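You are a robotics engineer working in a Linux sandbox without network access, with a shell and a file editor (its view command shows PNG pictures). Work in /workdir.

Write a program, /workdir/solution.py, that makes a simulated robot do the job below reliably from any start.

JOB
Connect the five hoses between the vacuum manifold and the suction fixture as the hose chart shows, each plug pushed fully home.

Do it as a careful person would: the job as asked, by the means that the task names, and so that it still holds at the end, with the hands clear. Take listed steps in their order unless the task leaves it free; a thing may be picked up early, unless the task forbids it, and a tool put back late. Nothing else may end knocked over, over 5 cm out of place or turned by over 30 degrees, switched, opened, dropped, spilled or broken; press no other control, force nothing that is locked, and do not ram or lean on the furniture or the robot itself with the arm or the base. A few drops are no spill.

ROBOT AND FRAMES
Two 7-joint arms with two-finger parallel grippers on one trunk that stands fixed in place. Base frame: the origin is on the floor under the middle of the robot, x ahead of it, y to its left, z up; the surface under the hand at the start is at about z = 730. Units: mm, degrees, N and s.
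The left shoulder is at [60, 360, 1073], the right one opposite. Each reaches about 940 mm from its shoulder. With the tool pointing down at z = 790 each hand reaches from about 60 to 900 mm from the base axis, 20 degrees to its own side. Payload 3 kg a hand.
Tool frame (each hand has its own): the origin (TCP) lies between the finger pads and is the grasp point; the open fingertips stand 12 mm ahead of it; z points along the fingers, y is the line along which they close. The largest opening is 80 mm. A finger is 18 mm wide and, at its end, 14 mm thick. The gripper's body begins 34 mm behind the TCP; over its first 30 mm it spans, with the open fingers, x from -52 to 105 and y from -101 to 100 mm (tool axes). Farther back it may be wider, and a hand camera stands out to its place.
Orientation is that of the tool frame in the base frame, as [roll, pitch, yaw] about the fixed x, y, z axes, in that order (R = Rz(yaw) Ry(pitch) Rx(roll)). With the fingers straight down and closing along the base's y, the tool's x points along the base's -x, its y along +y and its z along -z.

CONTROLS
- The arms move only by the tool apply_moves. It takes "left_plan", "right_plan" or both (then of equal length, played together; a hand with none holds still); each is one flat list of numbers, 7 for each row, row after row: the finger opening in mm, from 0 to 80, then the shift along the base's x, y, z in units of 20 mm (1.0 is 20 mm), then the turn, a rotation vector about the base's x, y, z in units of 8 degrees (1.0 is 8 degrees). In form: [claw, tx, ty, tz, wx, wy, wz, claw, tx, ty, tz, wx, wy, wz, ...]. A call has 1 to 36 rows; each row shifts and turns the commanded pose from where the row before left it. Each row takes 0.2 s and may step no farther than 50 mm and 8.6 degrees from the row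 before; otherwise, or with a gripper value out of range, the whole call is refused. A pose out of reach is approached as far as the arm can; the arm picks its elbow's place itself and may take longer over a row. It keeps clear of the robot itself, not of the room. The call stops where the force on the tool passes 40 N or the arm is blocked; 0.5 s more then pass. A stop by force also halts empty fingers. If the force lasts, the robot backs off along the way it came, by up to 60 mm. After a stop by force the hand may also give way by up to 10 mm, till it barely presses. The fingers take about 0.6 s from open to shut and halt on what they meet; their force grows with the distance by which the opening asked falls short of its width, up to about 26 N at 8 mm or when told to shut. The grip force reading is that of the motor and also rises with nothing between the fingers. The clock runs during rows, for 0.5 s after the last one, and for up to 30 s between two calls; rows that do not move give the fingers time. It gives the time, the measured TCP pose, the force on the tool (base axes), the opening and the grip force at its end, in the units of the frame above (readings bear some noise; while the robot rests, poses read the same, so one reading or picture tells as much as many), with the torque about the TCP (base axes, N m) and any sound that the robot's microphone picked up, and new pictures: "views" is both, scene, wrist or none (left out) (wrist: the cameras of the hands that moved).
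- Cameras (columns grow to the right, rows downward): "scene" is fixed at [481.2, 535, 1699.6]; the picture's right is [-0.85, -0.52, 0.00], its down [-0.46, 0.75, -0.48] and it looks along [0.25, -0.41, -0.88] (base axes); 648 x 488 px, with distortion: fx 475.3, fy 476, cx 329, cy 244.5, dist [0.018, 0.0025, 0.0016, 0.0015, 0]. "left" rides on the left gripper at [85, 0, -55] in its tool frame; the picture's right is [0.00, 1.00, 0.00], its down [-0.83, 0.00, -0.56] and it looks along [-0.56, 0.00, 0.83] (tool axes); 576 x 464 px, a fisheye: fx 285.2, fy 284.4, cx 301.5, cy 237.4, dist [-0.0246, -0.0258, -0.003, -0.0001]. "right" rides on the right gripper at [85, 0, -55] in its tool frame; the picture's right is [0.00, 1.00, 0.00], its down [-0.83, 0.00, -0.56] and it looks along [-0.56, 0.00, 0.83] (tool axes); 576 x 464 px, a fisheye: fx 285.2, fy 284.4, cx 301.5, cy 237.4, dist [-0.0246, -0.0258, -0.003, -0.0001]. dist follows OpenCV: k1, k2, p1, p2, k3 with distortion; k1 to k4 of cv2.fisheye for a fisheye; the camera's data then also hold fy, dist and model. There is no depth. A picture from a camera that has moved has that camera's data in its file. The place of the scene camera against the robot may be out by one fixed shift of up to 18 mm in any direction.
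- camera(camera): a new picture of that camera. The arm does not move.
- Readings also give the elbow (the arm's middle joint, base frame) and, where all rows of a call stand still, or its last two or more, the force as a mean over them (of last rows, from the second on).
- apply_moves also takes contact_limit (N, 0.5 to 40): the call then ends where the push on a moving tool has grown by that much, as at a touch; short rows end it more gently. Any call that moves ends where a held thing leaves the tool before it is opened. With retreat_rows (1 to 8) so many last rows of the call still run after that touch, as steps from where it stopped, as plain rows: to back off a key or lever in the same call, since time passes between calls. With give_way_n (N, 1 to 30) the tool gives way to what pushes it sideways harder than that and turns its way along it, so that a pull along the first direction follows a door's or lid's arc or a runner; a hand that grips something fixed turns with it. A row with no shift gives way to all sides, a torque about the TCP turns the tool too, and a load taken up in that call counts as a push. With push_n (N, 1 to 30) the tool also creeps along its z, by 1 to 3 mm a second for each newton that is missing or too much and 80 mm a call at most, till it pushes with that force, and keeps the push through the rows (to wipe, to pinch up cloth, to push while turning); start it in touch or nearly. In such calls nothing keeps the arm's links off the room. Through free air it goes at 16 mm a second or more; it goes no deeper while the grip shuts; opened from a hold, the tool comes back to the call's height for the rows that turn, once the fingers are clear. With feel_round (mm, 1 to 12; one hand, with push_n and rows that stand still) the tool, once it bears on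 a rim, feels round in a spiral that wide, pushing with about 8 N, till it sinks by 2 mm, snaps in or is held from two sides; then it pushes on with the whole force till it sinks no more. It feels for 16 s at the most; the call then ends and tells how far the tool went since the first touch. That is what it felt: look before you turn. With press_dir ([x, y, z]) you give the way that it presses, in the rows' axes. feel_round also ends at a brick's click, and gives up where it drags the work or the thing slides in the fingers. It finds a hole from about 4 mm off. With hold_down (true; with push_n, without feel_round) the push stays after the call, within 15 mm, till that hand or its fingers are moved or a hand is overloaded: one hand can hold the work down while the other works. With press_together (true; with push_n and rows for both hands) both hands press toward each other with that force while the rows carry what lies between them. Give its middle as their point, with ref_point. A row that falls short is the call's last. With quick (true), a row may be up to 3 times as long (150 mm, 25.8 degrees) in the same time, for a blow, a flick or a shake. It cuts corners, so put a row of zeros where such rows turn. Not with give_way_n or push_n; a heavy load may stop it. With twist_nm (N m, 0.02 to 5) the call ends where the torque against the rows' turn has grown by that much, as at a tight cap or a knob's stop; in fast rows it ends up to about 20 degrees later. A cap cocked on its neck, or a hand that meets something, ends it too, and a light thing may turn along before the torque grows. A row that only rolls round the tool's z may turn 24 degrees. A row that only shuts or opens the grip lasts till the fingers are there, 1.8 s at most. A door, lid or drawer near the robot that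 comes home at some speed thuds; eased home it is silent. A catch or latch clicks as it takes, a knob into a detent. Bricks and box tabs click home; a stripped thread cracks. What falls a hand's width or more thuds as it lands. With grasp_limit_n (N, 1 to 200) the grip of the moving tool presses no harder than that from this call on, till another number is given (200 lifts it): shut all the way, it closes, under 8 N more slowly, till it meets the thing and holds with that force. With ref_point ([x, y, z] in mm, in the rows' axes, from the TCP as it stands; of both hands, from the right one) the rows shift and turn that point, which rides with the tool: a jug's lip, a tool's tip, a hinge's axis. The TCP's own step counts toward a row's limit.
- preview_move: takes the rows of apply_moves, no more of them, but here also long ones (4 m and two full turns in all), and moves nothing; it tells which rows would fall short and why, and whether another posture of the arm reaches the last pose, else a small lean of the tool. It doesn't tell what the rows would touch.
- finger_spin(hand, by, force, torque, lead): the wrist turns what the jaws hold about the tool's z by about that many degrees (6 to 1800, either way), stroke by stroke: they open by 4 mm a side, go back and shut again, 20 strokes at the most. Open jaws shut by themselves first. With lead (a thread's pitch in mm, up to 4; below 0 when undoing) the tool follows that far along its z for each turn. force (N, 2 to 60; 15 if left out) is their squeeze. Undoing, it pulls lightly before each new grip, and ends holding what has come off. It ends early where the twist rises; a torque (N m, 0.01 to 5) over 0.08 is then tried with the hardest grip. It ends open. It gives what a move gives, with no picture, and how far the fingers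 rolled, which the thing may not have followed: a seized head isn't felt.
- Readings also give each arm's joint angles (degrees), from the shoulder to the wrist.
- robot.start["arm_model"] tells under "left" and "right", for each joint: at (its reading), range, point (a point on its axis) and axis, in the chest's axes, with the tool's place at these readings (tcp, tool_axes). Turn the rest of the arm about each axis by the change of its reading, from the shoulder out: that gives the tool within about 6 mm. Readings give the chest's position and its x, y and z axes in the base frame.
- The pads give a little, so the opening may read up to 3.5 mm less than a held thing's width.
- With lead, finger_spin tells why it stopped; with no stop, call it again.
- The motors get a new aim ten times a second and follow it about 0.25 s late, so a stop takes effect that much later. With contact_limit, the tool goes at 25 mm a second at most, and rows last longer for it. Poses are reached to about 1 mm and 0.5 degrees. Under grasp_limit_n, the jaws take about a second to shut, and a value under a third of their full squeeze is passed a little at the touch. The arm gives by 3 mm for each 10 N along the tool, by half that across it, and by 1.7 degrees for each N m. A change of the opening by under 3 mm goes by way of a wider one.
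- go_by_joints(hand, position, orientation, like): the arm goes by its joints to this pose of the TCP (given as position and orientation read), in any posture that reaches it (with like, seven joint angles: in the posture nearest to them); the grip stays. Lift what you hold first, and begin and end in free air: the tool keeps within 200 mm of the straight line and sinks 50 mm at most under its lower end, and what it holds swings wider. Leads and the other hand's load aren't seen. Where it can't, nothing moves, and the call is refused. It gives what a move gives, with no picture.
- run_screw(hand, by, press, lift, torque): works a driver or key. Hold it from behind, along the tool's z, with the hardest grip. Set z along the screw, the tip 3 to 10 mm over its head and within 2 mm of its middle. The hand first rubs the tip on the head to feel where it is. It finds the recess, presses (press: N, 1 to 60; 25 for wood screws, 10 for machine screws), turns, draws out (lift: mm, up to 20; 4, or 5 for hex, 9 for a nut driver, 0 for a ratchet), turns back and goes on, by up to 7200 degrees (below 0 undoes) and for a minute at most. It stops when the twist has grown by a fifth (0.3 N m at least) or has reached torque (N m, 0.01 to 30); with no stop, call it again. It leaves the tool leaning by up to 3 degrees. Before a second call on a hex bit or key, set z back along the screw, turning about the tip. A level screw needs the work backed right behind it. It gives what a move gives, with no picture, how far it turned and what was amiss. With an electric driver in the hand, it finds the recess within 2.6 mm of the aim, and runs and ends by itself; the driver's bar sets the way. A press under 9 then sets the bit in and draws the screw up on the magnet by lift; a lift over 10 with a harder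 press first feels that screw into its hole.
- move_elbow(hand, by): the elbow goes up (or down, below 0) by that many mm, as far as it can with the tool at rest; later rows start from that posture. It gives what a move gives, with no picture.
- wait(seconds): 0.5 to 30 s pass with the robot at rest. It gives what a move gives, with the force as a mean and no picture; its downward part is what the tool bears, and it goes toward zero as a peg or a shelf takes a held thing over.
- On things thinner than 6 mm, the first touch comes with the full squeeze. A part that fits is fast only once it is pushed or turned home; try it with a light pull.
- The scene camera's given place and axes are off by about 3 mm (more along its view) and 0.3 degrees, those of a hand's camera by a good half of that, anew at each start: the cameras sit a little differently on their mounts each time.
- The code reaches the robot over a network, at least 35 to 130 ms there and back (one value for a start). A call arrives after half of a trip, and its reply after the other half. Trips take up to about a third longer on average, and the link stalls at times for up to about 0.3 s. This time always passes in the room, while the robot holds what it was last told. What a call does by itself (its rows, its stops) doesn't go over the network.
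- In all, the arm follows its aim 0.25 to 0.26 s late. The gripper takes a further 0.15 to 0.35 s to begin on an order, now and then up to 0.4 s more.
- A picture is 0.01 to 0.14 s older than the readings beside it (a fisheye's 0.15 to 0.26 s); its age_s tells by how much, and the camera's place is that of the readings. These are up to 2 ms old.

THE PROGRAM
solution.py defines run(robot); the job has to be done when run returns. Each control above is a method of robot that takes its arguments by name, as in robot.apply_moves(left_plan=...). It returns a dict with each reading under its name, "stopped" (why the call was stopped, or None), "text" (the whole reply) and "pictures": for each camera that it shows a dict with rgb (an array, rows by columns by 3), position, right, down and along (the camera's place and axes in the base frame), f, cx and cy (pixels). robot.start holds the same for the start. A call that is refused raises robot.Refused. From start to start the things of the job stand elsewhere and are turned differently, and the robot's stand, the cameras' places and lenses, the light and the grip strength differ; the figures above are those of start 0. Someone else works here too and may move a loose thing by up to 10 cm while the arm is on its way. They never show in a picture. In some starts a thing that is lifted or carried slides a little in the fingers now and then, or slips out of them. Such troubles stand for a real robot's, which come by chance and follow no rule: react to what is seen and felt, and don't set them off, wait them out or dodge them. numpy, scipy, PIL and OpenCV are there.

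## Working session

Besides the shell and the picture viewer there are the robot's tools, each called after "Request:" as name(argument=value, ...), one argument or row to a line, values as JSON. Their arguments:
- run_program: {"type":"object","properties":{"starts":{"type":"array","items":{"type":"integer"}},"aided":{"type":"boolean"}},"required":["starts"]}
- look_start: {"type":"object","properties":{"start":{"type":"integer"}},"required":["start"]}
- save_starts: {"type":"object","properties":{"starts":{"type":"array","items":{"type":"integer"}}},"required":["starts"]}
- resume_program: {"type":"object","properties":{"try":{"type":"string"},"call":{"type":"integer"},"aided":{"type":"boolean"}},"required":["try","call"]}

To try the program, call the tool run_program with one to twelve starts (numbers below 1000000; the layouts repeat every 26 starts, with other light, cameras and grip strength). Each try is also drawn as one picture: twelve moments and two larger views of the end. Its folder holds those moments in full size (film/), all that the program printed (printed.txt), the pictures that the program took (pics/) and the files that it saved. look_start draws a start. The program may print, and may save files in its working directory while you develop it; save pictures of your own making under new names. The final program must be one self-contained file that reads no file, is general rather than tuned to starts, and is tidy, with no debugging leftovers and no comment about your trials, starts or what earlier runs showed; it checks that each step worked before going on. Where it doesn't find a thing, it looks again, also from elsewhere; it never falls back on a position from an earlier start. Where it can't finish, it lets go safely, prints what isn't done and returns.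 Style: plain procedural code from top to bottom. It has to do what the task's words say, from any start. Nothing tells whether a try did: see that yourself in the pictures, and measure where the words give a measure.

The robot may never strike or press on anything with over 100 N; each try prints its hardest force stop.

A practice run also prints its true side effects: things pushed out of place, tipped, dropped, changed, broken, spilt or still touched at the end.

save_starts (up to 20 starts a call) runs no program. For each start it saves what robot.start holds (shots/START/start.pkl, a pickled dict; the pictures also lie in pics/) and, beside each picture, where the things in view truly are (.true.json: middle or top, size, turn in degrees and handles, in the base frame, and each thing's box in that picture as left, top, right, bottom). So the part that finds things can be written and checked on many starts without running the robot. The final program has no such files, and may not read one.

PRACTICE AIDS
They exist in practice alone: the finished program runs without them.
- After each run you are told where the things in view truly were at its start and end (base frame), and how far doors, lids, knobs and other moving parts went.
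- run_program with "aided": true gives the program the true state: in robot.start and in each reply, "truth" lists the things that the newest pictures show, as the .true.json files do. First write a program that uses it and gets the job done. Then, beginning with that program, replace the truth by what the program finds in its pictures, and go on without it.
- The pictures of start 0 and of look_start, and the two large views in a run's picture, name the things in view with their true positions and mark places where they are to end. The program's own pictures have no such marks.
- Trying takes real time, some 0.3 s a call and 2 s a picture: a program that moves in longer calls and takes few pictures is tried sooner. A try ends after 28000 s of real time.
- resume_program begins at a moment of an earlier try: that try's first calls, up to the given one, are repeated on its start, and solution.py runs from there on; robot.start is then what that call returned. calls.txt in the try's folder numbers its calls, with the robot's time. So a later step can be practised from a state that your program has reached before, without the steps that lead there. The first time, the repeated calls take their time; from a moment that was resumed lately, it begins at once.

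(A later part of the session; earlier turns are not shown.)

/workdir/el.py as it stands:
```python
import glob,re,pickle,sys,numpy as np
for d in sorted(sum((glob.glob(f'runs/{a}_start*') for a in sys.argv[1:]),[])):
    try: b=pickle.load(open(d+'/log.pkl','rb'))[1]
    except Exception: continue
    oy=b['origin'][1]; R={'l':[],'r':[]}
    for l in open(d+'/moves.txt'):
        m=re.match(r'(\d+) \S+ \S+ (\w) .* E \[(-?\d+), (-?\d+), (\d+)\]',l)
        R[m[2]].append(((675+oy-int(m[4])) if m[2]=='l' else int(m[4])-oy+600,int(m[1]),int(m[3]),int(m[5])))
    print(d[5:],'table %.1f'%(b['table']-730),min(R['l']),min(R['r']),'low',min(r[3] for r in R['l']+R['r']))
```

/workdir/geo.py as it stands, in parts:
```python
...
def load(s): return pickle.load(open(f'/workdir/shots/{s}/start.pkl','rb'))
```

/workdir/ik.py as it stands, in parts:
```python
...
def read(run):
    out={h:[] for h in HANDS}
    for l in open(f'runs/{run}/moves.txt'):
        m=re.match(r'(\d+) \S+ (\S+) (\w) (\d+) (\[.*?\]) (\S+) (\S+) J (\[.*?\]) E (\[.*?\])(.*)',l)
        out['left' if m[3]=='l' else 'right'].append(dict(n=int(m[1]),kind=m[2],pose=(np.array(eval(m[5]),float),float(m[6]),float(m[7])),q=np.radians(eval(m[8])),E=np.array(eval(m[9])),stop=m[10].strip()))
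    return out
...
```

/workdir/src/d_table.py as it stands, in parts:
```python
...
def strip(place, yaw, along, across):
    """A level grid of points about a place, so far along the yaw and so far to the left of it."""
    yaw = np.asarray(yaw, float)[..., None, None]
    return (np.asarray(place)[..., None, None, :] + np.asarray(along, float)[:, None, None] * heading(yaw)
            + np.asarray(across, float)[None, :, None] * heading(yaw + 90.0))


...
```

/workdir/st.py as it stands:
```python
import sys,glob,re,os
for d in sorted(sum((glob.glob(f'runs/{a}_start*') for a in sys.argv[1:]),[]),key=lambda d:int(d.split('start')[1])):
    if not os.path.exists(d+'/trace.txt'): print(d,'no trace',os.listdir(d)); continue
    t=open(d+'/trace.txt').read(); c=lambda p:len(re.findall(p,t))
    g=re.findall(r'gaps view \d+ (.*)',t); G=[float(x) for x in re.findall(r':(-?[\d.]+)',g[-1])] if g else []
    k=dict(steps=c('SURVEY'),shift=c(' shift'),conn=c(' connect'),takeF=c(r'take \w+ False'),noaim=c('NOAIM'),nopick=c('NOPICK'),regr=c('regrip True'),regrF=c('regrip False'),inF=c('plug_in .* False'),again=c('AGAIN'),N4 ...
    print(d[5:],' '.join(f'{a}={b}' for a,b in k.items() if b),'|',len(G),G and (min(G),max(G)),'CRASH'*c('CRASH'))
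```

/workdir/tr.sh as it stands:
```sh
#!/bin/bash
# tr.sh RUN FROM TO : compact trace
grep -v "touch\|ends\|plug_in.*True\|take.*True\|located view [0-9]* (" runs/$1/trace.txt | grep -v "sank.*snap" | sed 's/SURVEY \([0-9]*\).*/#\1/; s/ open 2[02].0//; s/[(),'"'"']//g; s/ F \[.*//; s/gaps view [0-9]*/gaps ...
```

Request:
run_program(
  starts=[41,42,43,44,45,46,47,48,49],
  aided=true,
)

```text
start 41: the program ran to its end; ended at 886 s after 479 calls; force stops 1, the hardest at 40 N; side effects: none; picture: runs/026_start41/film.png
truly, at the start (base frame, mm): red hose middle [684.0, 126.0, 734.0]; red hose plug middle [655.0, 393.0, 738.0], turned 27.0 degrees; red hose plug middle [714.0, -142.0, 738.0], turned 19.0 degrees; yellow hose middle [785.0, 125.0, 734.0]; yellow hose plug middle [761.0, 392.0, 738.0], turned -178.0 degrees; yellow hose plug middle [773.0, -141.0, 738.0], turned -9.0 degrees; green hose middle [558.0, -13.0, 734.0]; green hose plug middle [515.0, 252.0, 738.0], turned 14.0 degrees; green hose plug middle [600.0, -279.0, 738.0], turned 179.0 degrees; blue hose middle [762.0, -29.0, 735.0]; blue hose plug middle [788.0, 239.0, 739.0], turned -30.0 degrees; blue hose plug middle [748.0, -297.0, 738.0], turned -179.0 degrees; white hose middle [681.0, 35.0, 734.0]; white hose plug middle [650.0, 302.0, 738.0], turned 13.0 degrees; white hose plug middle [711.0, -232.0, 738.0], turned 164.0 degrees
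truly, at the end (base frame, mm): red hose middle [686.0, 82.0, 757.0]; red hose plug middle [796.0, 260.0, 770.0], turned -89.0 degrees; red hose plug middle [796.0, -95.0, 770.0], turned -90.0 degrees; yellow hose middle [671.0, 75.0, 749.0]; yellow hose plug middle [796.0, 215.0, 770.0], turned 90.0 degrees; yellow hose plug middle [796.0, -50.0, 770.0], turned 90.0 degrees; green hose middle [686.0, -7.0, 756.0]; green hose plug middle [796.0, 170.0, 770.0], turned -88.0 degrees; green hose plug middle [796.0, -185.0, 770.0], turned -15.0 degrees; blue hose middle [668.0, -7.0, 756.0]; blue hose plug middle [796.0, 125.0, 770.0], turned -90.0 degrees; blue hose plug middle [796.0, -140.0, 770.0], turned 71.0 degrees; white hose middle [676.0, -75.0, 751.0]; white hose plug middle [796.0, 80.0, 770.0], turned 83.0 degrees; white hose plug middle [796.0, -230.0, 770.0], turned 92.0 degrees

start 42: the program ran to its end; ended at 630 s after 359 calls; force stops 0; side effects: none; picture: runs/026_start42/film.png
truly, at the start (base frame, mm): red hose middle [589.0, 77.0, 735.0]; red hose plug middle [536.0, 339.0, 738.0], turned -166.0 degrees; red hose plug middle [591.0, -189.0, 738.0], turned -24.0 degrees; yellow hose middle [764.0, 84.0, 736.0]; yellow hose plug middle [788.0, 350.0, 738.0], turned -179.0 degrees; yellow hose plug middle [683.0, -169.0, 738.0], turned -44.0 degrees; green hose middle [603.0, -97.0, 734.0]; green hose plug middle [513.0, 156.0, 738.0], turned 138.0 degrees; green hose plug middle [673.0, -356.0, 738.0], turned 10.0 degrees; blue hose middle [711.0, 85.0, 734.0]; blue hose plug middle [749.0, 351.0, 738.0], turned -1.0 degrees; blue hose plug middle [661.0, -179.0, 738.0], turned 162.0 degrees; white hose middle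 [720.0, -47.0, 735.0]; white hose plug middle [654.0, 212.0, 738.0], turned -172.0 degrees; white hose plug middle [785.0, -307.0, 738.0], turned 8.0 degrees
truly, at the end (base frame, mm): red hose middle [686.0, 82.0, 759.0]; red hose plug middle [796.0, 260.0, 770.0], turned -89.0 degrees; red hose plug middle [796.0, -95.0, 770.0], turned -90.0 degrees; yellow hose middle [667.0, 84.0, 751.0]; yellow hose plug middle [796.0, 215.0, 770.0], turned -90.0 degrees; yellow hose plug middle [796.0, -50.0, 770.0], turned -90.0 degrees; green hose middle [686.0, -8.0, 761.0]; green hose plug middle [796.0, 170.0, 770.0], turned -89.0 degrees; green hose plug middle [796.0, -185.0, 770.0], turned 71.0 degrees; blue hose middle [669.0, -6.0, 748.0]; blue hose plug middle [796.0, 125.0, 770.0], turned -89.0 degrees; blue hose plug middle [796.0, -140.0, 770.0], turned 79.0 degrees; white hose middle [677.0, -76.0, 756.0]; white hose plug middle [796.0, 80.0, 770.0], turned 90.0 degrees; white hose plug middle [796.0, -230.0, 770.0], turned 91.0 degrees

start 43: the program ran to its end; ended at 656 s after 362 calls; force stops 0; side effects: none; picture: runs/026_start43/film.png
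truly, at the start (base frame, mm): red hose middle [531.0, 133.0, 734.0]; red hose plug middle [582.0, 397.0, 738.0], turned 164.0 degrees; red hose plug middle [479.0, -130.0, 738.0], turned 137.0 degrees; yellow hose middle [784.0, 106.0, 734.0]; yellow hose plug middle [804.0, 374.0, 738.0], turned 6.0 degrees; yellow hose plug middle [764.0, -162.0, 738.0], turned 63.0 degrees; green hose middle [546.0, -6.0, 736.0]; green hose plug middle [479.0, 253.0, 738.0], turned -152.0 degrees; green hose plug middle [584.0, -272.0, 738.0], turned 8.0 degrees; blue hose middle [614.0, 95.0, 734.0]; blue hose plug middle [647.0, 362.0, 738.0], turned -1.0 degrees; blue hose plug middle [595.0, -173.0, 738.0], turned 164.0 degrees; white hose middle [707.0, 65.0, 734.0]; white hose plug middle [760.0, 329.0, 738.0], turned -7.0 degrees; white hose plug middle [653.0, -198.0, 738.0], turned 158.0 degrees
truly, at the end (base frame, mm): red hose middle [685.0, 82.0, 761.0]; red hose plug middle [796.0, 260.0, 770.0], turned -92.0 degrees; red hose plug middle [796.0, -95.0, 770.0], turned -87.0 degrees; yellow hose middle [668.0, 84.0, 748.0]; yellow hose plug middle [796.0, 215.0, 770.0], turned -90.0 degrees; yellow hose plug middle [796.0, -50.0, 770.0], turned -91.0 degrees; green hose middle [688.0, -8.0, 757.0]; green hose plug middle [796.0, 170.0, 770.0], turned 91.0 degrees; green hose plug middle [796.0, -185.0, 770.0], turned 90.0 degrees; blue hose middle [668.0, -7.0, 750.0]; blue hose plug middle [796.0, 125.0, 770.0], turned -90.0 degrees; blue hose plug middle [796.0, -140.0, 770.0], turned -90.0 degrees; white hose middle [676.0, -74.0, 749.0]; white hose plug middle [796.0, 80.0, 770.0], turned -84.0 degrees; white hose plug middle [796.0, -230.0, 770.0],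 turned -90.0 degrees

start 44: the program ran to its end; ended at 735 s after 386 calls; force stops 0; side effects: none; picture: runs/026_start44/film.png
truly, at the start (base frame, mm): red hose middle [499.0, 39.0, 734.0]; red hose plug middle [503.0, 308.0, 738.0], turned 95.0 degrees; red hose plug middle [495.0, -230.0, 738.0], turned 14.0 degrees; yellow hose middle [576.0, 70.0, 734.0]; yellow hose plug middle [631.0, 332.0, 738.0], turned -6.0 degrees; yellow hose plug middle [475.0, -176.0, 738.0], turned -170.0 degrees; green hose middle [442.0, -51.0, 734.0]; green hose plug middle [437.0, 218.0, 738.0], turned 8.0 degrees; green hose plug middle [447.0, -320.0, 738.0], turned 159.0 degrees; blue hose middle [680.0, 132.0, 734.0]; blue hose plug middle [699.0, 401.0, 738.0], turned 10.0 degrees; blue hose plug middle [662.0, -136.0, 738.0], turned 7.0 degrees; white hose middle [595.0, -46.0, 735.0]; white hose plug middle [524.0, 205.0, 738.0], turned 21.0 degrees; white hose plug middle [571.0, -307.0, 738.0], turned 163.0 degrees
truly, at the end (base frame, mm): red hose middle [586.0, 81.0, 759.0]; red hose plug middle [696.0, 260.0, 770.0], turned -91.0 degrees; red hose plug middle [696.0, -95.0, 770.0], turned 25.0 degrees; yellow hose middle [568.0, 82.0, 750.0]; yellow hose plug middle [696.0, 215.0, 770.0], turned -88.0 degrees; yellow hose plug middle [696.0, -50.0, 770.0], turned 71.0 degrees; green hose middle [587.0, -8.0, 754.0]; green hose plug middle [696.0, 170.0, 770.0], turned -88.0 degrees; green hose plug middle [696.0, -185.0, 770.0], turned 91.0 degrees; blue hose middle [569.0, -10.0, 749.0]; blue hose plug middle [696.0, 125.0, 770.0], turned -90.0 degrees; blue hose plug middle [696.0, -140.0, 770.0], turned -90.0 degrees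; white hose middle [576.0, -75.0, 753.0]; white hose plug middle [696.0, 80.0, 770.0], turned -96.0 degrees; white hose plug middle [696.0, -230.0, 770.0], turned -95.0 degrees

start 45: the program ran to its end; ended at 737 s after 412 calls; force stops 0; side effects: none; picture: runs/026_start45/film.png
truly, at the start (base frame, mm): red hose middle [653.0, 163.0, 735.0]; red hose plug middle [688.0, 430.0, 738.0], turned -10.0 degrees; red hose plug middle [618.0, -102.0, 738.0], turned 169.0 degrees; yellow hose middle [666.0, 180.0, 737.0]; yellow hose plug middle [723.0, 444.0, 738.0], turned -13.0 degrees; yellow hose plug middle [603.0, -81.0, 738.0], turned 167.0 degrees; green hose middle [537.0, -16.0, 734.0]; green hose plug middle [512.0, 252.0, 738.0], turned 10.0 degrees; green hose plug middle [562.0, -283.0, 738.0], turned 175.0 degrees; blue hose middle [628.0, 140.0, 734.0]; blue hose plug middle [577.0, 403.0, 738.0], turned 12.0 degrees; blue hose plug middle [655.0, -126.0, 738.0], turned 146.0 degrees; white hose middle [712.0, -67.0, 734.0]; white hose plug middle [723.0, 201.0, 738.0], turned 4.0 degrees; white hose plug middle [700.0, -336.0, 738.0], turned 144.0 degrees
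truly, at the end (base frame, mm): red hose middle [636.0, 131.0, 757.0]; red hose plug middle [746.0, 310.0, 770.0], turned -86.0 degrees; red hose plug middle [746.0, -45.0, 770.0], turned 90.0 degrees; yellow hose middle [619.0, 134.0, 747.0]; yellow hose plug middle [746.0, 265.0, 770.0], turned -78.0 degrees; yellow hose plug middle [746.0, 0.0, 770.0], turned -111.0 degrees; green hose middle [636.0, 42.0, 756.0]; green hose plug middle [746.0, 220.0, 770.0], turned -87.0 degrees; green hose plug middle [746.0, -135.0, 770.0], turned 91.0 degrees; blue hose middle [618.0, 43.0, 755.0]; blue hose plug middle [746.0, 175.0, 770.0], turned -89.0 degrees; blue hose plug middle [746.0, -90.0, 770.0], turned 93.0 degrees; white hose middle [626.0, -25.0, 749.0]; white hose plug middle [746.0, 130.0, 770.0], turned 42.0 degrees; white hose plug middle [746.0, -180.0, 770.0], turned 93.0 degrees

start 46: the program ran to its end; ended at 760 s after 411 calls; force stops 0; side effects: none; picture: runs/026_start46/film.png
truly, at the start (base frame, mm): red hose middle [445.0, 97.0, 734.0]; red hose plug middle [488.0, 362.0, 738.0], turned 167.0 degrees; red hose plug middle [400.0, -169.0, 738.0], turned -3.0 degrees; yellow hose middle [684.0, 120.0, 734.0]; yellow hose plug middle [698.0, 389.0, 738.0], turned 7.0 degrees; yellow hose plug middle [669.0, -148.0, 738.0], turned 62.0 degrees; green hose middle [420.0, 123.0, 736.0]; green hose plug middle [391.0, 390.0, 738.0], turned 4.0 degrees; green hose plug middle [478.0, -138.0, 738.0], turned -160.0 degrees; blue hose middle [643.0, 27.0, 734.0]; blue hose plug middle [645.0, 296.0, 738.0], turned 13.0 degrees; blue hose plug middle [641.0, -242.0, 738.0], turned 11.0 degrees; white hose middle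 [504.0, 49.0, 735.0]; white hose plug middle [413.0, 301.0, 738.0], turned 21.0 degrees; white hose plug middle [558.0, -213.0, 738.0], turned -171.0 degrees
truly, at the end (base frame, mm): red hose middle [586.0, 82.0, 760.0]; red hose plug middle [696.0, 260.0, 770.0], turned -142.0 degrees; red hose plug middle [696.0, -95.0, 770.0], turned 86.0 degrees; yellow hose middle [569.0, 82.0, 748.0]; yellow hose plug middle [696.0, 215.0, 770.0], turned 76.0 degrees; yellow hose plug middle [696.0, -50.0, 770.0], turned 89.0 degrees; green hose middle [586.0, -8.0, 757.0]; green hose plug middle [696.0, 170.0, 770.0], turned -90.0 degrees; green hose plug middle [696.0, -185.0, 770.0], turned -88.0 degrees; blue hose middle [569.0, -10.0, 751.0]; blue hose plug middle [696.0, 125.0, 770.0], turned 92.0 degrees; blue hose plug middle [696.0, -140.0, 770.0], turned 41.0 degrees; white hose middle [576.0, -75.0, 755.0]; white hose plug middle [696.0, 80.0, 770.0], turned 91.0 degrees; white hose plug middle [696.0, -230.0, 770.0], turned 89.0 degrees

start 47: the program ran to its end; ended at 771 s after 423 calls; force stops 0; side effects: none; picture: runs/026_start47/film.png
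truly, at the start (base frame, mm): red hose middle [606.0, 22.0, 734.0]; red hose plug middle [606.0, 291.0, 738.0], turned 20.0 degrees; red hose plug middle [606.0, -247.0, 738.0], turned 8.0 degrees; yellow hose middle [774.0, 111.0, 734.0]; yellow hose plug middle [768.0, 380.0, 738.0], turned 11.0 degrees; yellow hose plug middle [780.0, -158.0, 738.0], turned 66.0 degrees; green hose middle [484.0, 47.0, 734.0]; green hose plug middle [489.0, 315.0, 738.0], turned 3.0 degrees; green hose plug middle [478.0, -222.0, 738.0], turned 168.0 degrees; blue hose middle [742.0, -1.0, 734.0]; blue hose plug middle [747.0, 268.0, 738.0], turned 13.0 degrees; blue hose plug middle [736.0, -270.0, 738.0], turned 10.0 degrees; white hose middle [663.0, -14.0, 734.0]; white hose plug middle [666.0, 255.0, 738.0], turned 4.0 degrees; white hose plug middle [660.0, -283.0, 738.0], turned 169.0 degrees
truly, at the end (base frame, mm): red hose middle [686.0, 83.0, 757.0]; red hose plug middle [796.0, 260.0, 770.0], turned -89.0 degrees; red hose plug middle [796.0, -95.0, 770.0], turned -91.0 degrees; yellow hose middle [668.0, 83.0, 747.0]; yellow hose plug middle [796.0, 215.0, 770.0], turned -89.0 degrees; yellow hose plug middle [796.0, -50.0, 770.0], turned -92.0 degrees; green hose middle [686.0, -7.0, 759.0]; green hose plug middle [796.0, 170.0, 770.0], turned -82.0 degrees; green hose plug middle [796.0, -185.0, 770.0], turned 89.0 degrees; blue hose middle [668.0, -5.0, 752.0]; blue hose plug middle [796.0, 125.0, 770.0], turned -71.0 degrees; blue hose plug middle [796.0, -140.0, 770.0], turned 92.0 degrees; white hose middle [677.0, -75.0, 749.0]; white hose plug middle [796.0, 80.0, 770.0], turned -85.0 degrees; white hose plug middle [796.0, -230.0, 770.0], turned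 91.0 degrees

start 48: the program ran to its end; ended at 658 s after 384 calls; force stops 0; side effects: none; picture: runs/026_start48/film.png
truly, at the start (base frame, mm): red hose middle [562.0, 73.0, 734.0]; red hose plug middle [558.0, 342.0, 738.0], turned 23.0 degrees; red hose plug middle [566.0, -196.0, 738.0], turned 12.0 degrees; yellow hose middle [620.0, 69.0, 734.0]; yellow hose plug middle [618.0, 338.0, 738.0], turned 147.0 degrees; yellow hose plug middle [639.0, -199.0, 738.0], turned 18.0 degrees; green hose middle [503.0, -24.0, 734.0]; green hose plug middle [515.0, 245.0, 738.0], turned 2.0 degrees; green hose plug middle [490.0, -293.0, 738.0], turned 167.0 degrees; blue hose middle [721.0, 87.0, 734.0]; blue hose plug middle [733.0, 356.0, 738.0], turned 12.0 degrees; blue hose plug middle [708.0, -181.0, 738.0], turned 9.0 degrees; white hose middle [675.0, -32.0, 734.0]; white hose plug middle [695.0, 236.0, 738.0], turned 10.0 degrees; white hose plug middle [672.0, -301.0, 738.0], turned 47.0 degrees
truly, at the end (base frame, mm): red hose middle [637.0, 82.0, 756.0]; red hose plug middle [746.0, 260.0, 770.0], turned 85.0 degrees; red hose plug middle [746.0, -95.0, 770.0], turned -85.0 degrees; yellow hose middle [618.0, 83.0, 749.0]; yellow hose plug middle [746.0, 215.0, 770.0], turned -68.0 degrees; yellow hose plug middle [746.0, -50.0, 770.0], turned -72.0 degrees; green hose middle [635.0, -8.0, 762.0]; green hose plug middle [746.0, 170.0, 770.0], turned -92.0 degrees; green hose plug middle [746.0, -185.0, 770.0], turned -80.0 degrees; blue hose middle [620.0, -8.0, 750.0]; blue hose plug middle [746.0, 125.0, 770.0], turned 91.0 degrees; blue hose plug middle [746.0, -140.0, 770.0], turned 89.0 degrees; white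 hose middle [625.0, -75.0, 755.0]; white hose plug middle [746.0, 80.0, 770.0], turned 91.0 degrees; white hose plug middle [746.0, -230.0, 770.0], turned 89.0 degrees

start 49: the program ran to its end; ended at 721 s after 395 calls; force stops 2, the hardest at 40 N; side effects: none; picture: runs/026_start49/film.png
truly, at the start (base frame, mm): red hose middle [453.0, 180.0, 734.0]; red hose plug middle [479.0, 448.0, 738.0], turned 16.0 degrees; red hose plug middle [427.0, -87.0, 738.0], turned 6.0 degrees; yellow hose middle [559.0, 138.0, 734.0]; yellow hose plug middle [516.0, 403.0, 738.0], turned 7.0 degrees; yellow hose plug middle [595.0, -128.0, 738.0], turned 178.0 degrees; green hose middle [388.0, 132.0, 734.0]; green hose plug middle [399.0, 400.0, 738.0], turned 2.0 degrees; green hose plug middle [377.0, -137.0, 738.0], turned 167.0 degrees; blue hose middle [659.0, -11.0, 734.0]; blue hose plug middle [673.0, 257.0, 738.0], turned 11.0 degrees; blue hose plug middle [644.0, -280.0, 738.0], turned 8.0 degrees; white hose middle [520.0, 50.0, 736.0]; white hose plug middle [612.0, 293.0, 738.0], turned -38.0 degrees; white hose plug middle [523.0, -213.0, 738.0], turned -166.0 degrees
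truly, at the end (base frame, mm): red hose middle [586.0, 132.0, 758.0]; red hose plug middle [696.0, 310.0, 770.0], turned 89.0 degrees; red hose plug middle [696.0, -45.0, 770.0], turned 97.0 degrees; yellow hose middle [569.0, 133.0, 748.0]; yellow hose plug middle [696.0, 265.0, 770.0], turned 83.0 degrees; yellow hose plug middle [696.0, 0.0, 770.0], turned 89.0 degrees; green hose middle [586.0, 43.0, 760.0]; green hose plug middle [696.0, 220.0, 770.0], turned -87.0 degrees; green hose plug middle [696.0, -135.0, 770.0], turned -84.0 degrees; blue hose middle [568.0, 43.0, 750.0]; blue hose plug middle [696.0, 175.0, 770.0], turned -89.0 degrees; blue hose plug middle [696.0, -90.0, 770.0], turned -90.0 degrees; white hose middle [577.0, -24.0, 749.0]; white hose plug middle [696.0, 130.0, 770.0], turned 89.0 degrees; white hose plug middle [696.0, -180.0, 770.0], turned 94.0 degrees
```

```bash
cd /workdir && cp -r src old/src_v4c && python3 st.py 026; for s in 41 49; do echo == $s; grep -B4 -A3 "passed its" runs/026_start$s/trace.txt | cut -c1-170;  grep -B3 -A1 "passed its" runs/026_start$s/moves.txt | cut -c1-150; done; grep -h "NOSWING\|SHORT\|blocked\|left the\|thud" runs/026_*/trace.txt | cut -c1-200; python3 el.py 026 | sed 's/np.float64//g; s/\.[0-9]\{5,\}//g'
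```

```text
026_start41 steps=11 shift=3 conn=5 regr=2 again=1 N40=1 | 10 (-1.0, 0.75) 
026_start42 steps=7 shift=1 conn=5 regr=4 | 10 (-0.75, 0.25) 
026_start43 steps=8 shift=2 conn=5 | 10 (-1.25, 0.0) 
026_start44 steps=8 shift=1 conn=5 regr=1 | 10 (-0.75, 0.5) 
026_start45 steps=9 shift=1 conn=5 regr=1 | 10 (-1.0, -0.25) 
026_start46 steps=10 shift=4 conn=5 noaim=1 regr=2 | 10 (-0.75, 0.5) 
026_start47 steps=10 shift=3 conn=5 noaim=1 regr=1 again=2 | 10 (-1.25, 0.25) 
026_start48 steps=8 shift=2 conn=5 regr=2 | 10 (-1.25, 0.0) 
026_start49 steps=8 shift=1 conn=5 regr=1 again=1 N40=2 | 10 (-1.75, 0.25) 
== 41
  ends lr(235,374) rr(290,-154) ly(240,496) ry-(50,0) lg(290,234) rg(208,-291) lb-(206,232) rb^(163,-158) lw^(227,271) rw(154,-255) r<b g<rb w<b
 plans y/y:131
 shift ry L len 110 open 38.0 [100, 99, 13] -54 to [208, 63] -87 
   located view 33 ([90.5, 101.6, 3.2], 'moved', [1.3, -0.2], -16)
     . left [97.0, 98.7, 12.8] the force on the tool passed its limit at 40 N (the readings F [-1, 0, 1] o 4.9
   take left True tilt 0.0 h 12.9 ('shut', 4.9, 'at', [97.0, 98.7, 12.8])
SURVEY 6 view 35 n 4 call,t (167, 290.6)
  ends lr^(235,374) rr(290,-154) ly(224,481) ry^(215,-47) lg(290,234) rg(208,-291) lb?(209,230) rb^(162,-159) lw^(228,271) rw(155,-255) r<b g<rb w<yb
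157 273.6 apply l 2 [707, 113, 869] -55 0 J [22, 39, -1, 93, 1, 48, -34] E [302, 264, 1266] 
158 275.6 apply l 7 [708, 113, 770] -55 0 J [22, 49, -1, 90, 1, 40, -34] E [333, 255, 1219] 
159 278.1 apply l 9 [707, 112, 742] -55 0 J [21, 53, 0, 89, 1, 38, -34] E [343, 252, 1198] 
160 279.1 apply l 1 [708, 113, 743] -55 0 J [21, 53, 0, 88, 1, 39, -35] E [342, 252, 1199] stopped in row 1 (left hand): the force on the tool passed 
161 280.4 apply l 1 [708, 113, 745] -55 0 J [21, 52, 0, 89, 1, 38, -34] E [340, 252, 1202] 
== 49
  ends lr(227,381) rr-(288,-147) lg(307,333) rg(329,-198) lb(380,172) rb(268,-342) lw^(218,265) rw(208,-265) r<b g<b
 connect white [('left', 'left', 88), ('right', 'right', -91)]
   located view 43 ([217.6, 266.0, 11.1], 'moved', [0.7, 0.6], 1)
   take left True tilt 0.0 h 19.4 ('shut', 14.5, 'at', [217.5, 265.9, 19.0])
     . left [188.4, 260.5, 15.1] the force on the tool passed its limit at 40 N (the readings F [0, 1, 1] o 19.2
   regrip True [188, 266] 85 ('shut', 14.7, 'at', [188.3, 260.5, 15.0])
   located view 45 ([208.0, -264.3, 10.1], 'moved', [0.2, 0.6], 2)
     . right [208.3, -258.2, 14.9] touch F [0, 1, 1] o 21.7
--
SURVEY 6 view 49 n 2 call,t (245, None)
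  ends lr(226,380) rr^(288,-147) lg(307,333) rg(330,-198) lb(380,173) rb(268,-342) r<b g<b
 connect blue [('left', 'left', 95), ('right', 'right', -87)]
   located view 51 ([380.3, 176.0, 9.5], 'moved', [-0.7, 3.4], 0)
     . left [380.9, 171.1, 15.0] the force on the tool passed its limit at 40 N (the readings F [0, 0, -1] o 28.2
   take left True tilt 18.0 h 15.1 ('shut', 14.7, 'at', [381.0, 171.1, 15.0])
   located view 53 ([266.9, -338.1, 9.7], 'moved', [0.6, 3.7], -3)
   take right True tilt 18.0 h 15.1 ('shut', 14.8, 'at', [266.9, -333.4, 15.1])
206 362.2 apply l 9 [518, 330, 749] 85 0 J [8, 27, -3, 142, 6, 11, 85] E [275, 335, 1317] 
207 363.6 apply l 1 [518, 330, 749] 85 0 J [8, 27, -3, 142, 6, 11, 85] E [275, 335, 1317] 
208 365.2 apply l 5 [518, 325, 750] 85 18 J [44, 33, -32, 141, -4, 14, 104] E [256, 234, 1299] 
209 366.8 apply l 3 [517, 325, 745] 85 18 J [46, 34, -33, 141, 0, 13, 102] E [257, 221, 1295] stopped in row 3 (left hand): the force on the tool pass
210 368.0 apply l 1 [517, 325, 745] 85 18 J [46, 34, -33, 141, 0, 13, 102] E [257, 221, 1295] 
--
254 448.9 apply l 6 [349, 219, 868] 95 0 J [8, -13, 22, 170, 13, 22, 112] E [58, 328, 1397] 
256 451.0 apply l 3 [328, 236, 871] 95 18 J [-24, -25, 64, 168, 14, 37, 119] E [-2, 253, 1376] 
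257 452.9 apply l 6 [329, 237, 773] 95 18 J [-81, -24, 126, 164, 28, 17, 112] E [100, 176, 1341] 
258 455.7 apply l 10 [324, 235, 745] 95 18 J [-81, -35, 134, 160, 54, 19, 96] E [82, 127, 1302] stopped in row 10 (left hand): the force on the tool p
259 456.9 apply l 1 [324, 235, 745] 95 18 J [-81, -35, 134, 160, 54, 19, 96] E [82, 127, 1302] 
026_start41 table -0.1 ((271), 198, 258, 1328) ((221), 446, 176, 1376) low 1096
026_start42 table 0.7 ((317), 108, 344, 1228) ((205), 325, 240, 1348) low 1152
026_start43 table 0.4 ((283), 45, 316, 1271) ((221), 235, 209, 1363) low 1114
026_start44 table -0.3 ((283), 77, 312, 1279) ((203), 126, 159, 1380) low 1103
026_start45 table 0.2 ((303), 46, 276, 1305) ((175), 329, 145, 1390) low 1161
026_start46 table -0.1 ((271), 82, 272, 1317) ((216), 233, 211, 1366) low 1193
026_start47 table -0.1 ((249), 113, 281, 1296) ((218), 392, 190, 1374) low 1091
026_start48 table 0.1 ((272), 107, 310, 1273) ((199), 353, 195, 1370) low 1132
026_start49 table -0.4 ((337), 301, 202, 1364) ((162), 264, 160, 1386) low 1215
```

```bash
cd /workdir && cat > t13.py <<'E'
import glob,re,pickle,sys,numpy as np
R=[];H=[]
for d in sorted(sum((glob.glob(f'runs/{a}_start*') for a in sys.argv[1:]),[])):
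    try: b=pickle.load(open(d+'/log.pkl','rb'))[1]
    except Exception: continue
    T=b['table']-730; h={}; L=open(d+'/trace.txt').read().split('\n'); last=None; first={}
    for i,l in enumerate(L):
        m=re.search(r"take (\w+) True tilt ([\d.]+) h ([\d.]+) \('shut', ([\d.]+), 'at', \[.*, ([\d.]+)\]",l)
        if m:
            last=m[1]; h[last]=(float(m[5])+T-14.2,'firm'); first.pop(last,None)
            if float(m[4])<11: H.append((round(float(m[5])+T-12,1),float(m[4])))
        m=re.search(r"regrip True.*, ([\d.]+)\]\)",l)
        if m: h[last]=(float(m[1])+T-14.2,'re')
        m=re.search(r"\. (\w+) \[(.*?)\] (it sank|it felt|.*spiral).*",l)
        if m and m[1] not in first and m[1] in h:
            first[m[1]]=1; w=re.search(r'\[(-?[\d.]+), (-?[\d.]+), (-?[\d.]+)\] (snap)?',l[m.end(2)+1:])
            R.append((h[m[1]][0],h[m[1]][1],bool(w and w[4]),w and float(w[3]),w and float(w[2])))
for lo,hi in ((-1,.6),(.6,1.2),(1.2,1.8),(1.8,2.4),(2.4,5)):
    for k in ('firm','re'):
        r=[x for x in R if lo<=x[0]<hi and x[1]==k]
        if r: print(lo,hi,k,len(r),'snap',sum(x[2] for x in r),'dz %.2f sd %.2f'%(np.mean([x[3] for x in r]),np.std([x[3] for x in r])))
print(sorted(H))
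E
python3 t13.py 015 022 026; for s in 41 46 47 49; do ./tr.sh 026_start$s 1 30 330 | sed 's/gaps [^A]*//' | grep "NOAIM\|AGAIN"; done
```

```text
-1 0.6 firm 99 snap 91 dz 0.43 sd 0.69
-1 0.6 re 19 snap 16 dz 0.78 sd 1.02
0.6 1.2 firm 34 snap 32 dz 0.23 sd 0.59
0.6 1.2 re 13 snap 11 dz 0.25 sd 0.56
1.2 1.8 firm 42 snap 42 dz 0.36 sd 0.40
1.2 1.8 re 8 snap 8 dz 0.26 sd 0.07
1.8 2.4 firm 15 snap 14 dz 0.19 sd 0.81
1.8 2.4 re 4 snap 4 dz 0.30 sd 0.64
2.4 5 firm 11 snap 10 dz 0.49 sd 0.22
[(np.float64(0.1), 4.6), (np.float64(0.1), 5.2), (np.float64(0.2), 4.6), (np.float64(0.2), 4.9), (np.float64(0.2), 5.2), (np.float64(0.2), 5.4), (np.float64(0.3), 4.6), (np.float64(0.3), 4.6), (np.float64(0.3), 4.7), (np.float64(0.3), 4.7), (np.float64(0.3), 4.8), (np.float64(0.3), 4.9), (np.float64(0.3), 5.0), (np.float64(0.3), 5.1), (np.float64(0.3), 5.2), (np.float64(0.3), 5.4), (np.float64(0.3), 5.5), (np.float64(0.4), 4.6), (np.float64(0.4), 4.7), (np.float64(0.4), 4.8), (np.float64(0.4), 4.8), (np.float64(0.4), 4.9), (np.float64(0.4), 4.9), (np.float64(0.4), 5.1), (np.float64(0.4), 5.3), (np.float64(0.4), 9.4), (np.float64(0.5), 4.9), (np.float64(0.5), 5.0), (np.float64(0.5), 9.4), (np.float64(0.6), 4.8), (np.float64(0.6), 5.1), (np.float64(0.6), 5.2), (np.float64(0.6), 5.2), (np.float64(0.6), 5.3), (np.float64(0.7), 4.8), (np.float64(0.7), 4.9), (np.float64(0.7), 4.9), (np.float64(0.7), 5.3), (np.float64(0.8), 4.9), (np.float64(0.8), 5.2), (np.float64(0.9), 5.2), (np.float64(1.0), 4.8), (np.float64(1.0), 5.2), (np.float64(1.2), 4.6), (np.float64(1.2), 5.1), (np.float64(1.2), 5.3), (np.float64(1.3), 5.1), (np.float64(1.3), 5.3), (np.float64(1.4), 4.9), (np.float64(1.4), 5.3), (np.float64(1.5), 4.9), (np.float64(1.5), 4.9), (np.float64(1.5), 5.0), (np.float64(1.5), 5.4), (np.float64(1.6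), 5.5), (np.float64(1.7), 4.8), (np.float64(1.7), 5.2), (np.float64(1.9), 4.8), (np.float64(1.9), 7.5), (np.float64(1.9), 9.5), (np.float64(2.1), 5.2), (np.float64(2.2), 4.9), (np.float64(2.4), 5.3), (np.float64(2.4), 5.4), (np.float64(2.6), 5.3), (np.float64(2.6), 10.1), (np.float64(2.7), 4.7), (np.float64(4.0), 4.9), (np.float64(6.2), 4.3)]
#10 connect green [left left 94 right right -71] . left [21.1 154.3 46.3] nosnap [3.4 -0.9 0.3] AGAIN left green 5.0 shut 14.8 at [24.2 155.6 47.2] 
#2 plans y/y:407 shift ry R len 140 open 38.0 [41 -18 13] -82 to [214 83] -82 NOAIM
#2 plans y/y:411 shift ry L len 180 open 38.0 [38 11 13] 86 to [211 98] 86 NOAIM
#5 connect yellow [left left 91 right right -88] . right [19.9 -64.6 46.0] nosnap [11.5 0.6 0.1] AGAIN right yellow 5.0 shut 14.9 at [25.4 -64.9 47.7] 
#7 connect white [left left 105 right right -90] regrip True [151 232] 102 shut 14.8 at [150.2 226.4 14.6] . left [23.9 64.9 48.9] nosnap [10.9 0.1 3.8] AGAIN left white 5.0 shut 14.6 at [24.2 65.0 46.3] 
#8 connect green [left left 88 right right -83] . left [18.9 154.4 47.3] nosnap [3.5 -0.5 0.4] AGAIN left green 5.0 shut 14.8 at [23.9 155.3 46.7] 
```

```bash
cd /workdir && grep -h "^     \. " runs/*/trace.txt | sed 's/^     \. [a-z]* \[[^]]*\] //; s/\[.*//; s/ F $//; s/[0-9.]\+/N/g' | sort | uniq -c | sort -rn | head -20; echo; grep -H "located" runs/02[26]*/trace.txt | python3 -c "
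import sys,re
for l in sys.stdin:
    m=re.search(r\"'moved', \[(.*), (.*)\], (.*)\)\",l)
    if not m or abs(float(m[1]))+abs(float(m[2]))>12: print(l.strip()[5:140])
"; grep -B3 NOAIM runs/026*/trace.txt | cut -c5-170
```

```text
    333 it sank and bears again, or is held from two sides 
     92 SHORT N
     90 touch
     31 the force on the tool passed its limit at N N (the readings
      5 the arm was blocked (forearm on something outside)
      3 the force on the tool passed its limit at N N (the readings pop
      2  pop
      1 the held thing left the tool thud
      1 the held thing left the tool pop
      1 the held thing left the tool
      1 the arm was blocked
      1  snap

022_start10/trace.txt:   located view 71 ([335.3, -454.1, 9.7], 'moved', [-3.3, -10.0], -2)
026_start44/trace.txt:   located view 19 ([6.7, 398.6, 8.3], 'moved', [-13.6, 1.8], 9)
026_start48/trace.txt:   located view 25 ([74.3, 414.0, 9.2], 'moved', [-25.0, -10.3], 20)
/026_start46/trace.txt- plans y/y:407
/026_start46/trace.txt- shift ry R len 140 open 38.0 [41, -18, 13] -82 to [214, 83] -82 
/026_start46/trace.txt-   located view 17 ([29.3, -20.6, 3.3], 'moved', [2.8, -1.4], -14)
/026_start46/trace.txt:   NOAIM

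/026_start47/trace.txt- plans y/y:411
/026_start47/trace.txt- shift ry L len 180 open 38.0 [38, 11, 13] 86 to [211, 98] 86 
/026_start47/trace.txt-   located view 17 ([26.7, 10.6, 3.3], 'moved', [2.5, -0.1], 0)
/026_start47/trace.txt:   NOAIM
```

```bash
cd /workdir && grep -H -B3 "held thing left" runs/*/trace.txt | cut -c6-190; cat build.py ed.py
```

```text
012_start15/trace.txt- shift ('right', 'blue') right len 0.0 open 22.0 [112, -226, 19] -86 to [160, -286] -99
012_start15/trace.txt-   located view 103 ([115.6, -225.9, 23.7], 'moved', [-3.3, 0.0], 3)
012_start15/trace.txt-   take right True tilt 0.0 h 30.2 ('shut', 12.9, 'at', [115.0, -226.0, 31.3])
012_start15/trace.txt:     . right [115.6, -226.9, 61.1] the held thing left the tool F [0, 0, 0] o 0.0

012_start2/trace.txt-SURVEY 39 view 201 call,t (800, None)
012_start2/trace.txt-  ends lr?(-27,307) ly-(83,93) lg?(64,252) lw?(-9,12) rw(54,-388)
012_start2/trace.txt- shift ('left', 'white') right len 230.0 open 20.0 [123, -175, 12] 41 to [320, -210] 41
012_start2/trace.txt:     . left [202.5, 162.2, 334.3] the held thing left the tool pop F [1, -2, -1] o 31.7

012_start2/trace.txt-SURVEY 40 view 205 call,t (814, None)
012_start2/trace.txt-  ends lr?(-18,253) ly-(12,194) lg-(71,200) lw?(20,-23) rw(159,-403)
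012_start2/trace.txt- shift ('left', 'green') left len 90.0 open 20.0 [118, 124, 12] 41 to [238, 51] 85
012_start2/trace.txt:     . left [141.0, 243.6, 321.5] the held thing left the tool thud F [0, -2, 0] o 19.7
import glob,sys
src='\n'.join(open(f).read() for f in sorted(glob.glob('/workdir/src/[a-y]_*.py')))
for f in sys.argv[1:]: src+='\n\n'+open(f).read()
open('/workdir/solution.py','w').write(src)
def sub(f,a,b):
    f='src/'+f if not f.startswith('./') else f
    s=open(f).read(); assert s.count(a)==1,(f,a,s.count(a)); open(f,'w').write(s.replace(a,b))
def cut(f,a,b,new):
    f='src/'+f if not f.startswith('./') else f
    s=open(f).read(); assert s.count(a)==1,(f,a); i=s.index(a); j=s.index(b,i) if b else len(s); open(f,'w').write(s[:i]+new+s[j:])
```

```bash
cd /workdir && for n in 120 130 140; do echo $n $(cat src/*.py | awk -v n=$n 'length>n' | wc -l); done; awk 'length>120{print FILENAME":"FNR}' src/*.py | tr '\n' ' '
```

```text
120 73
130 33
140 11
src/a_base.py:249 src/a_base.py:268 src/b_ports.py:66 src/b_ports.py:84 src/b_ports.py:113 src/b_ports.py:131 src/b_ports.py:139 src/c_chart.py:9 src/c_chart.py:23 src/d_table.py:8 src/d_table.py:38 src/d_table.py:78 src/d_table.py:79 src/d_table.py:121 src/d_table.py:135 src/d_table.py:189 src/e_hand.py:39 src/e_hand.py:45 src/e_hand.py:86 src/e_hand.py:111 src/e_hand.py:124 src/f_plan.py:14 src/f_plan.py:19 src/f_plan.py:32 src/f_plan.py:35 src/f_plan.py:38 src/f_plan.py:52 src/f_plan.py:65 src/f_plan.py:84 src/f_plan.py:87 src/f_plan.py:89 src/f_plan.py:100 src/f_plan.py:164 src/f_plan.py:171 src/f_plan.py:191 src/f_plan.py:192 src/f_plan.py:199 src/f_plan.py:204 src/f_plan.py:209 src/f_plan.py:214 src/f_plan.py:218 src/f_plan.py:219 src/f_plan.py:241 src/f_plan.py:242 src/f_plan.py:245 src/f_plan.py:254 src/f_plan.py:259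 src/f_plan.py:261 src/f_plan.py:271 src/f_plan.py:273 src/f_plan.py:279 src/f_plan.py:292 src/f_plan.py:293 src/g_act.py:24 src/g_act.py:94 src/g_act.py:123 src/g_act.py:136 src/g_act.py:145 src/g_act.py:194 src/h_main.py:5 src/h_main.py:8 src/h_main.py:10 src/h_main.py:19 src/h_main.py:22 src/h_main.py:31 src/h_main.py:39 src/h_main.py:46 src/h_main.py:49 src/h_main.py:55 src/h_main.py:65 src/h_main.py:79 src/h_main.py:106 src/h_main.py:113 
```

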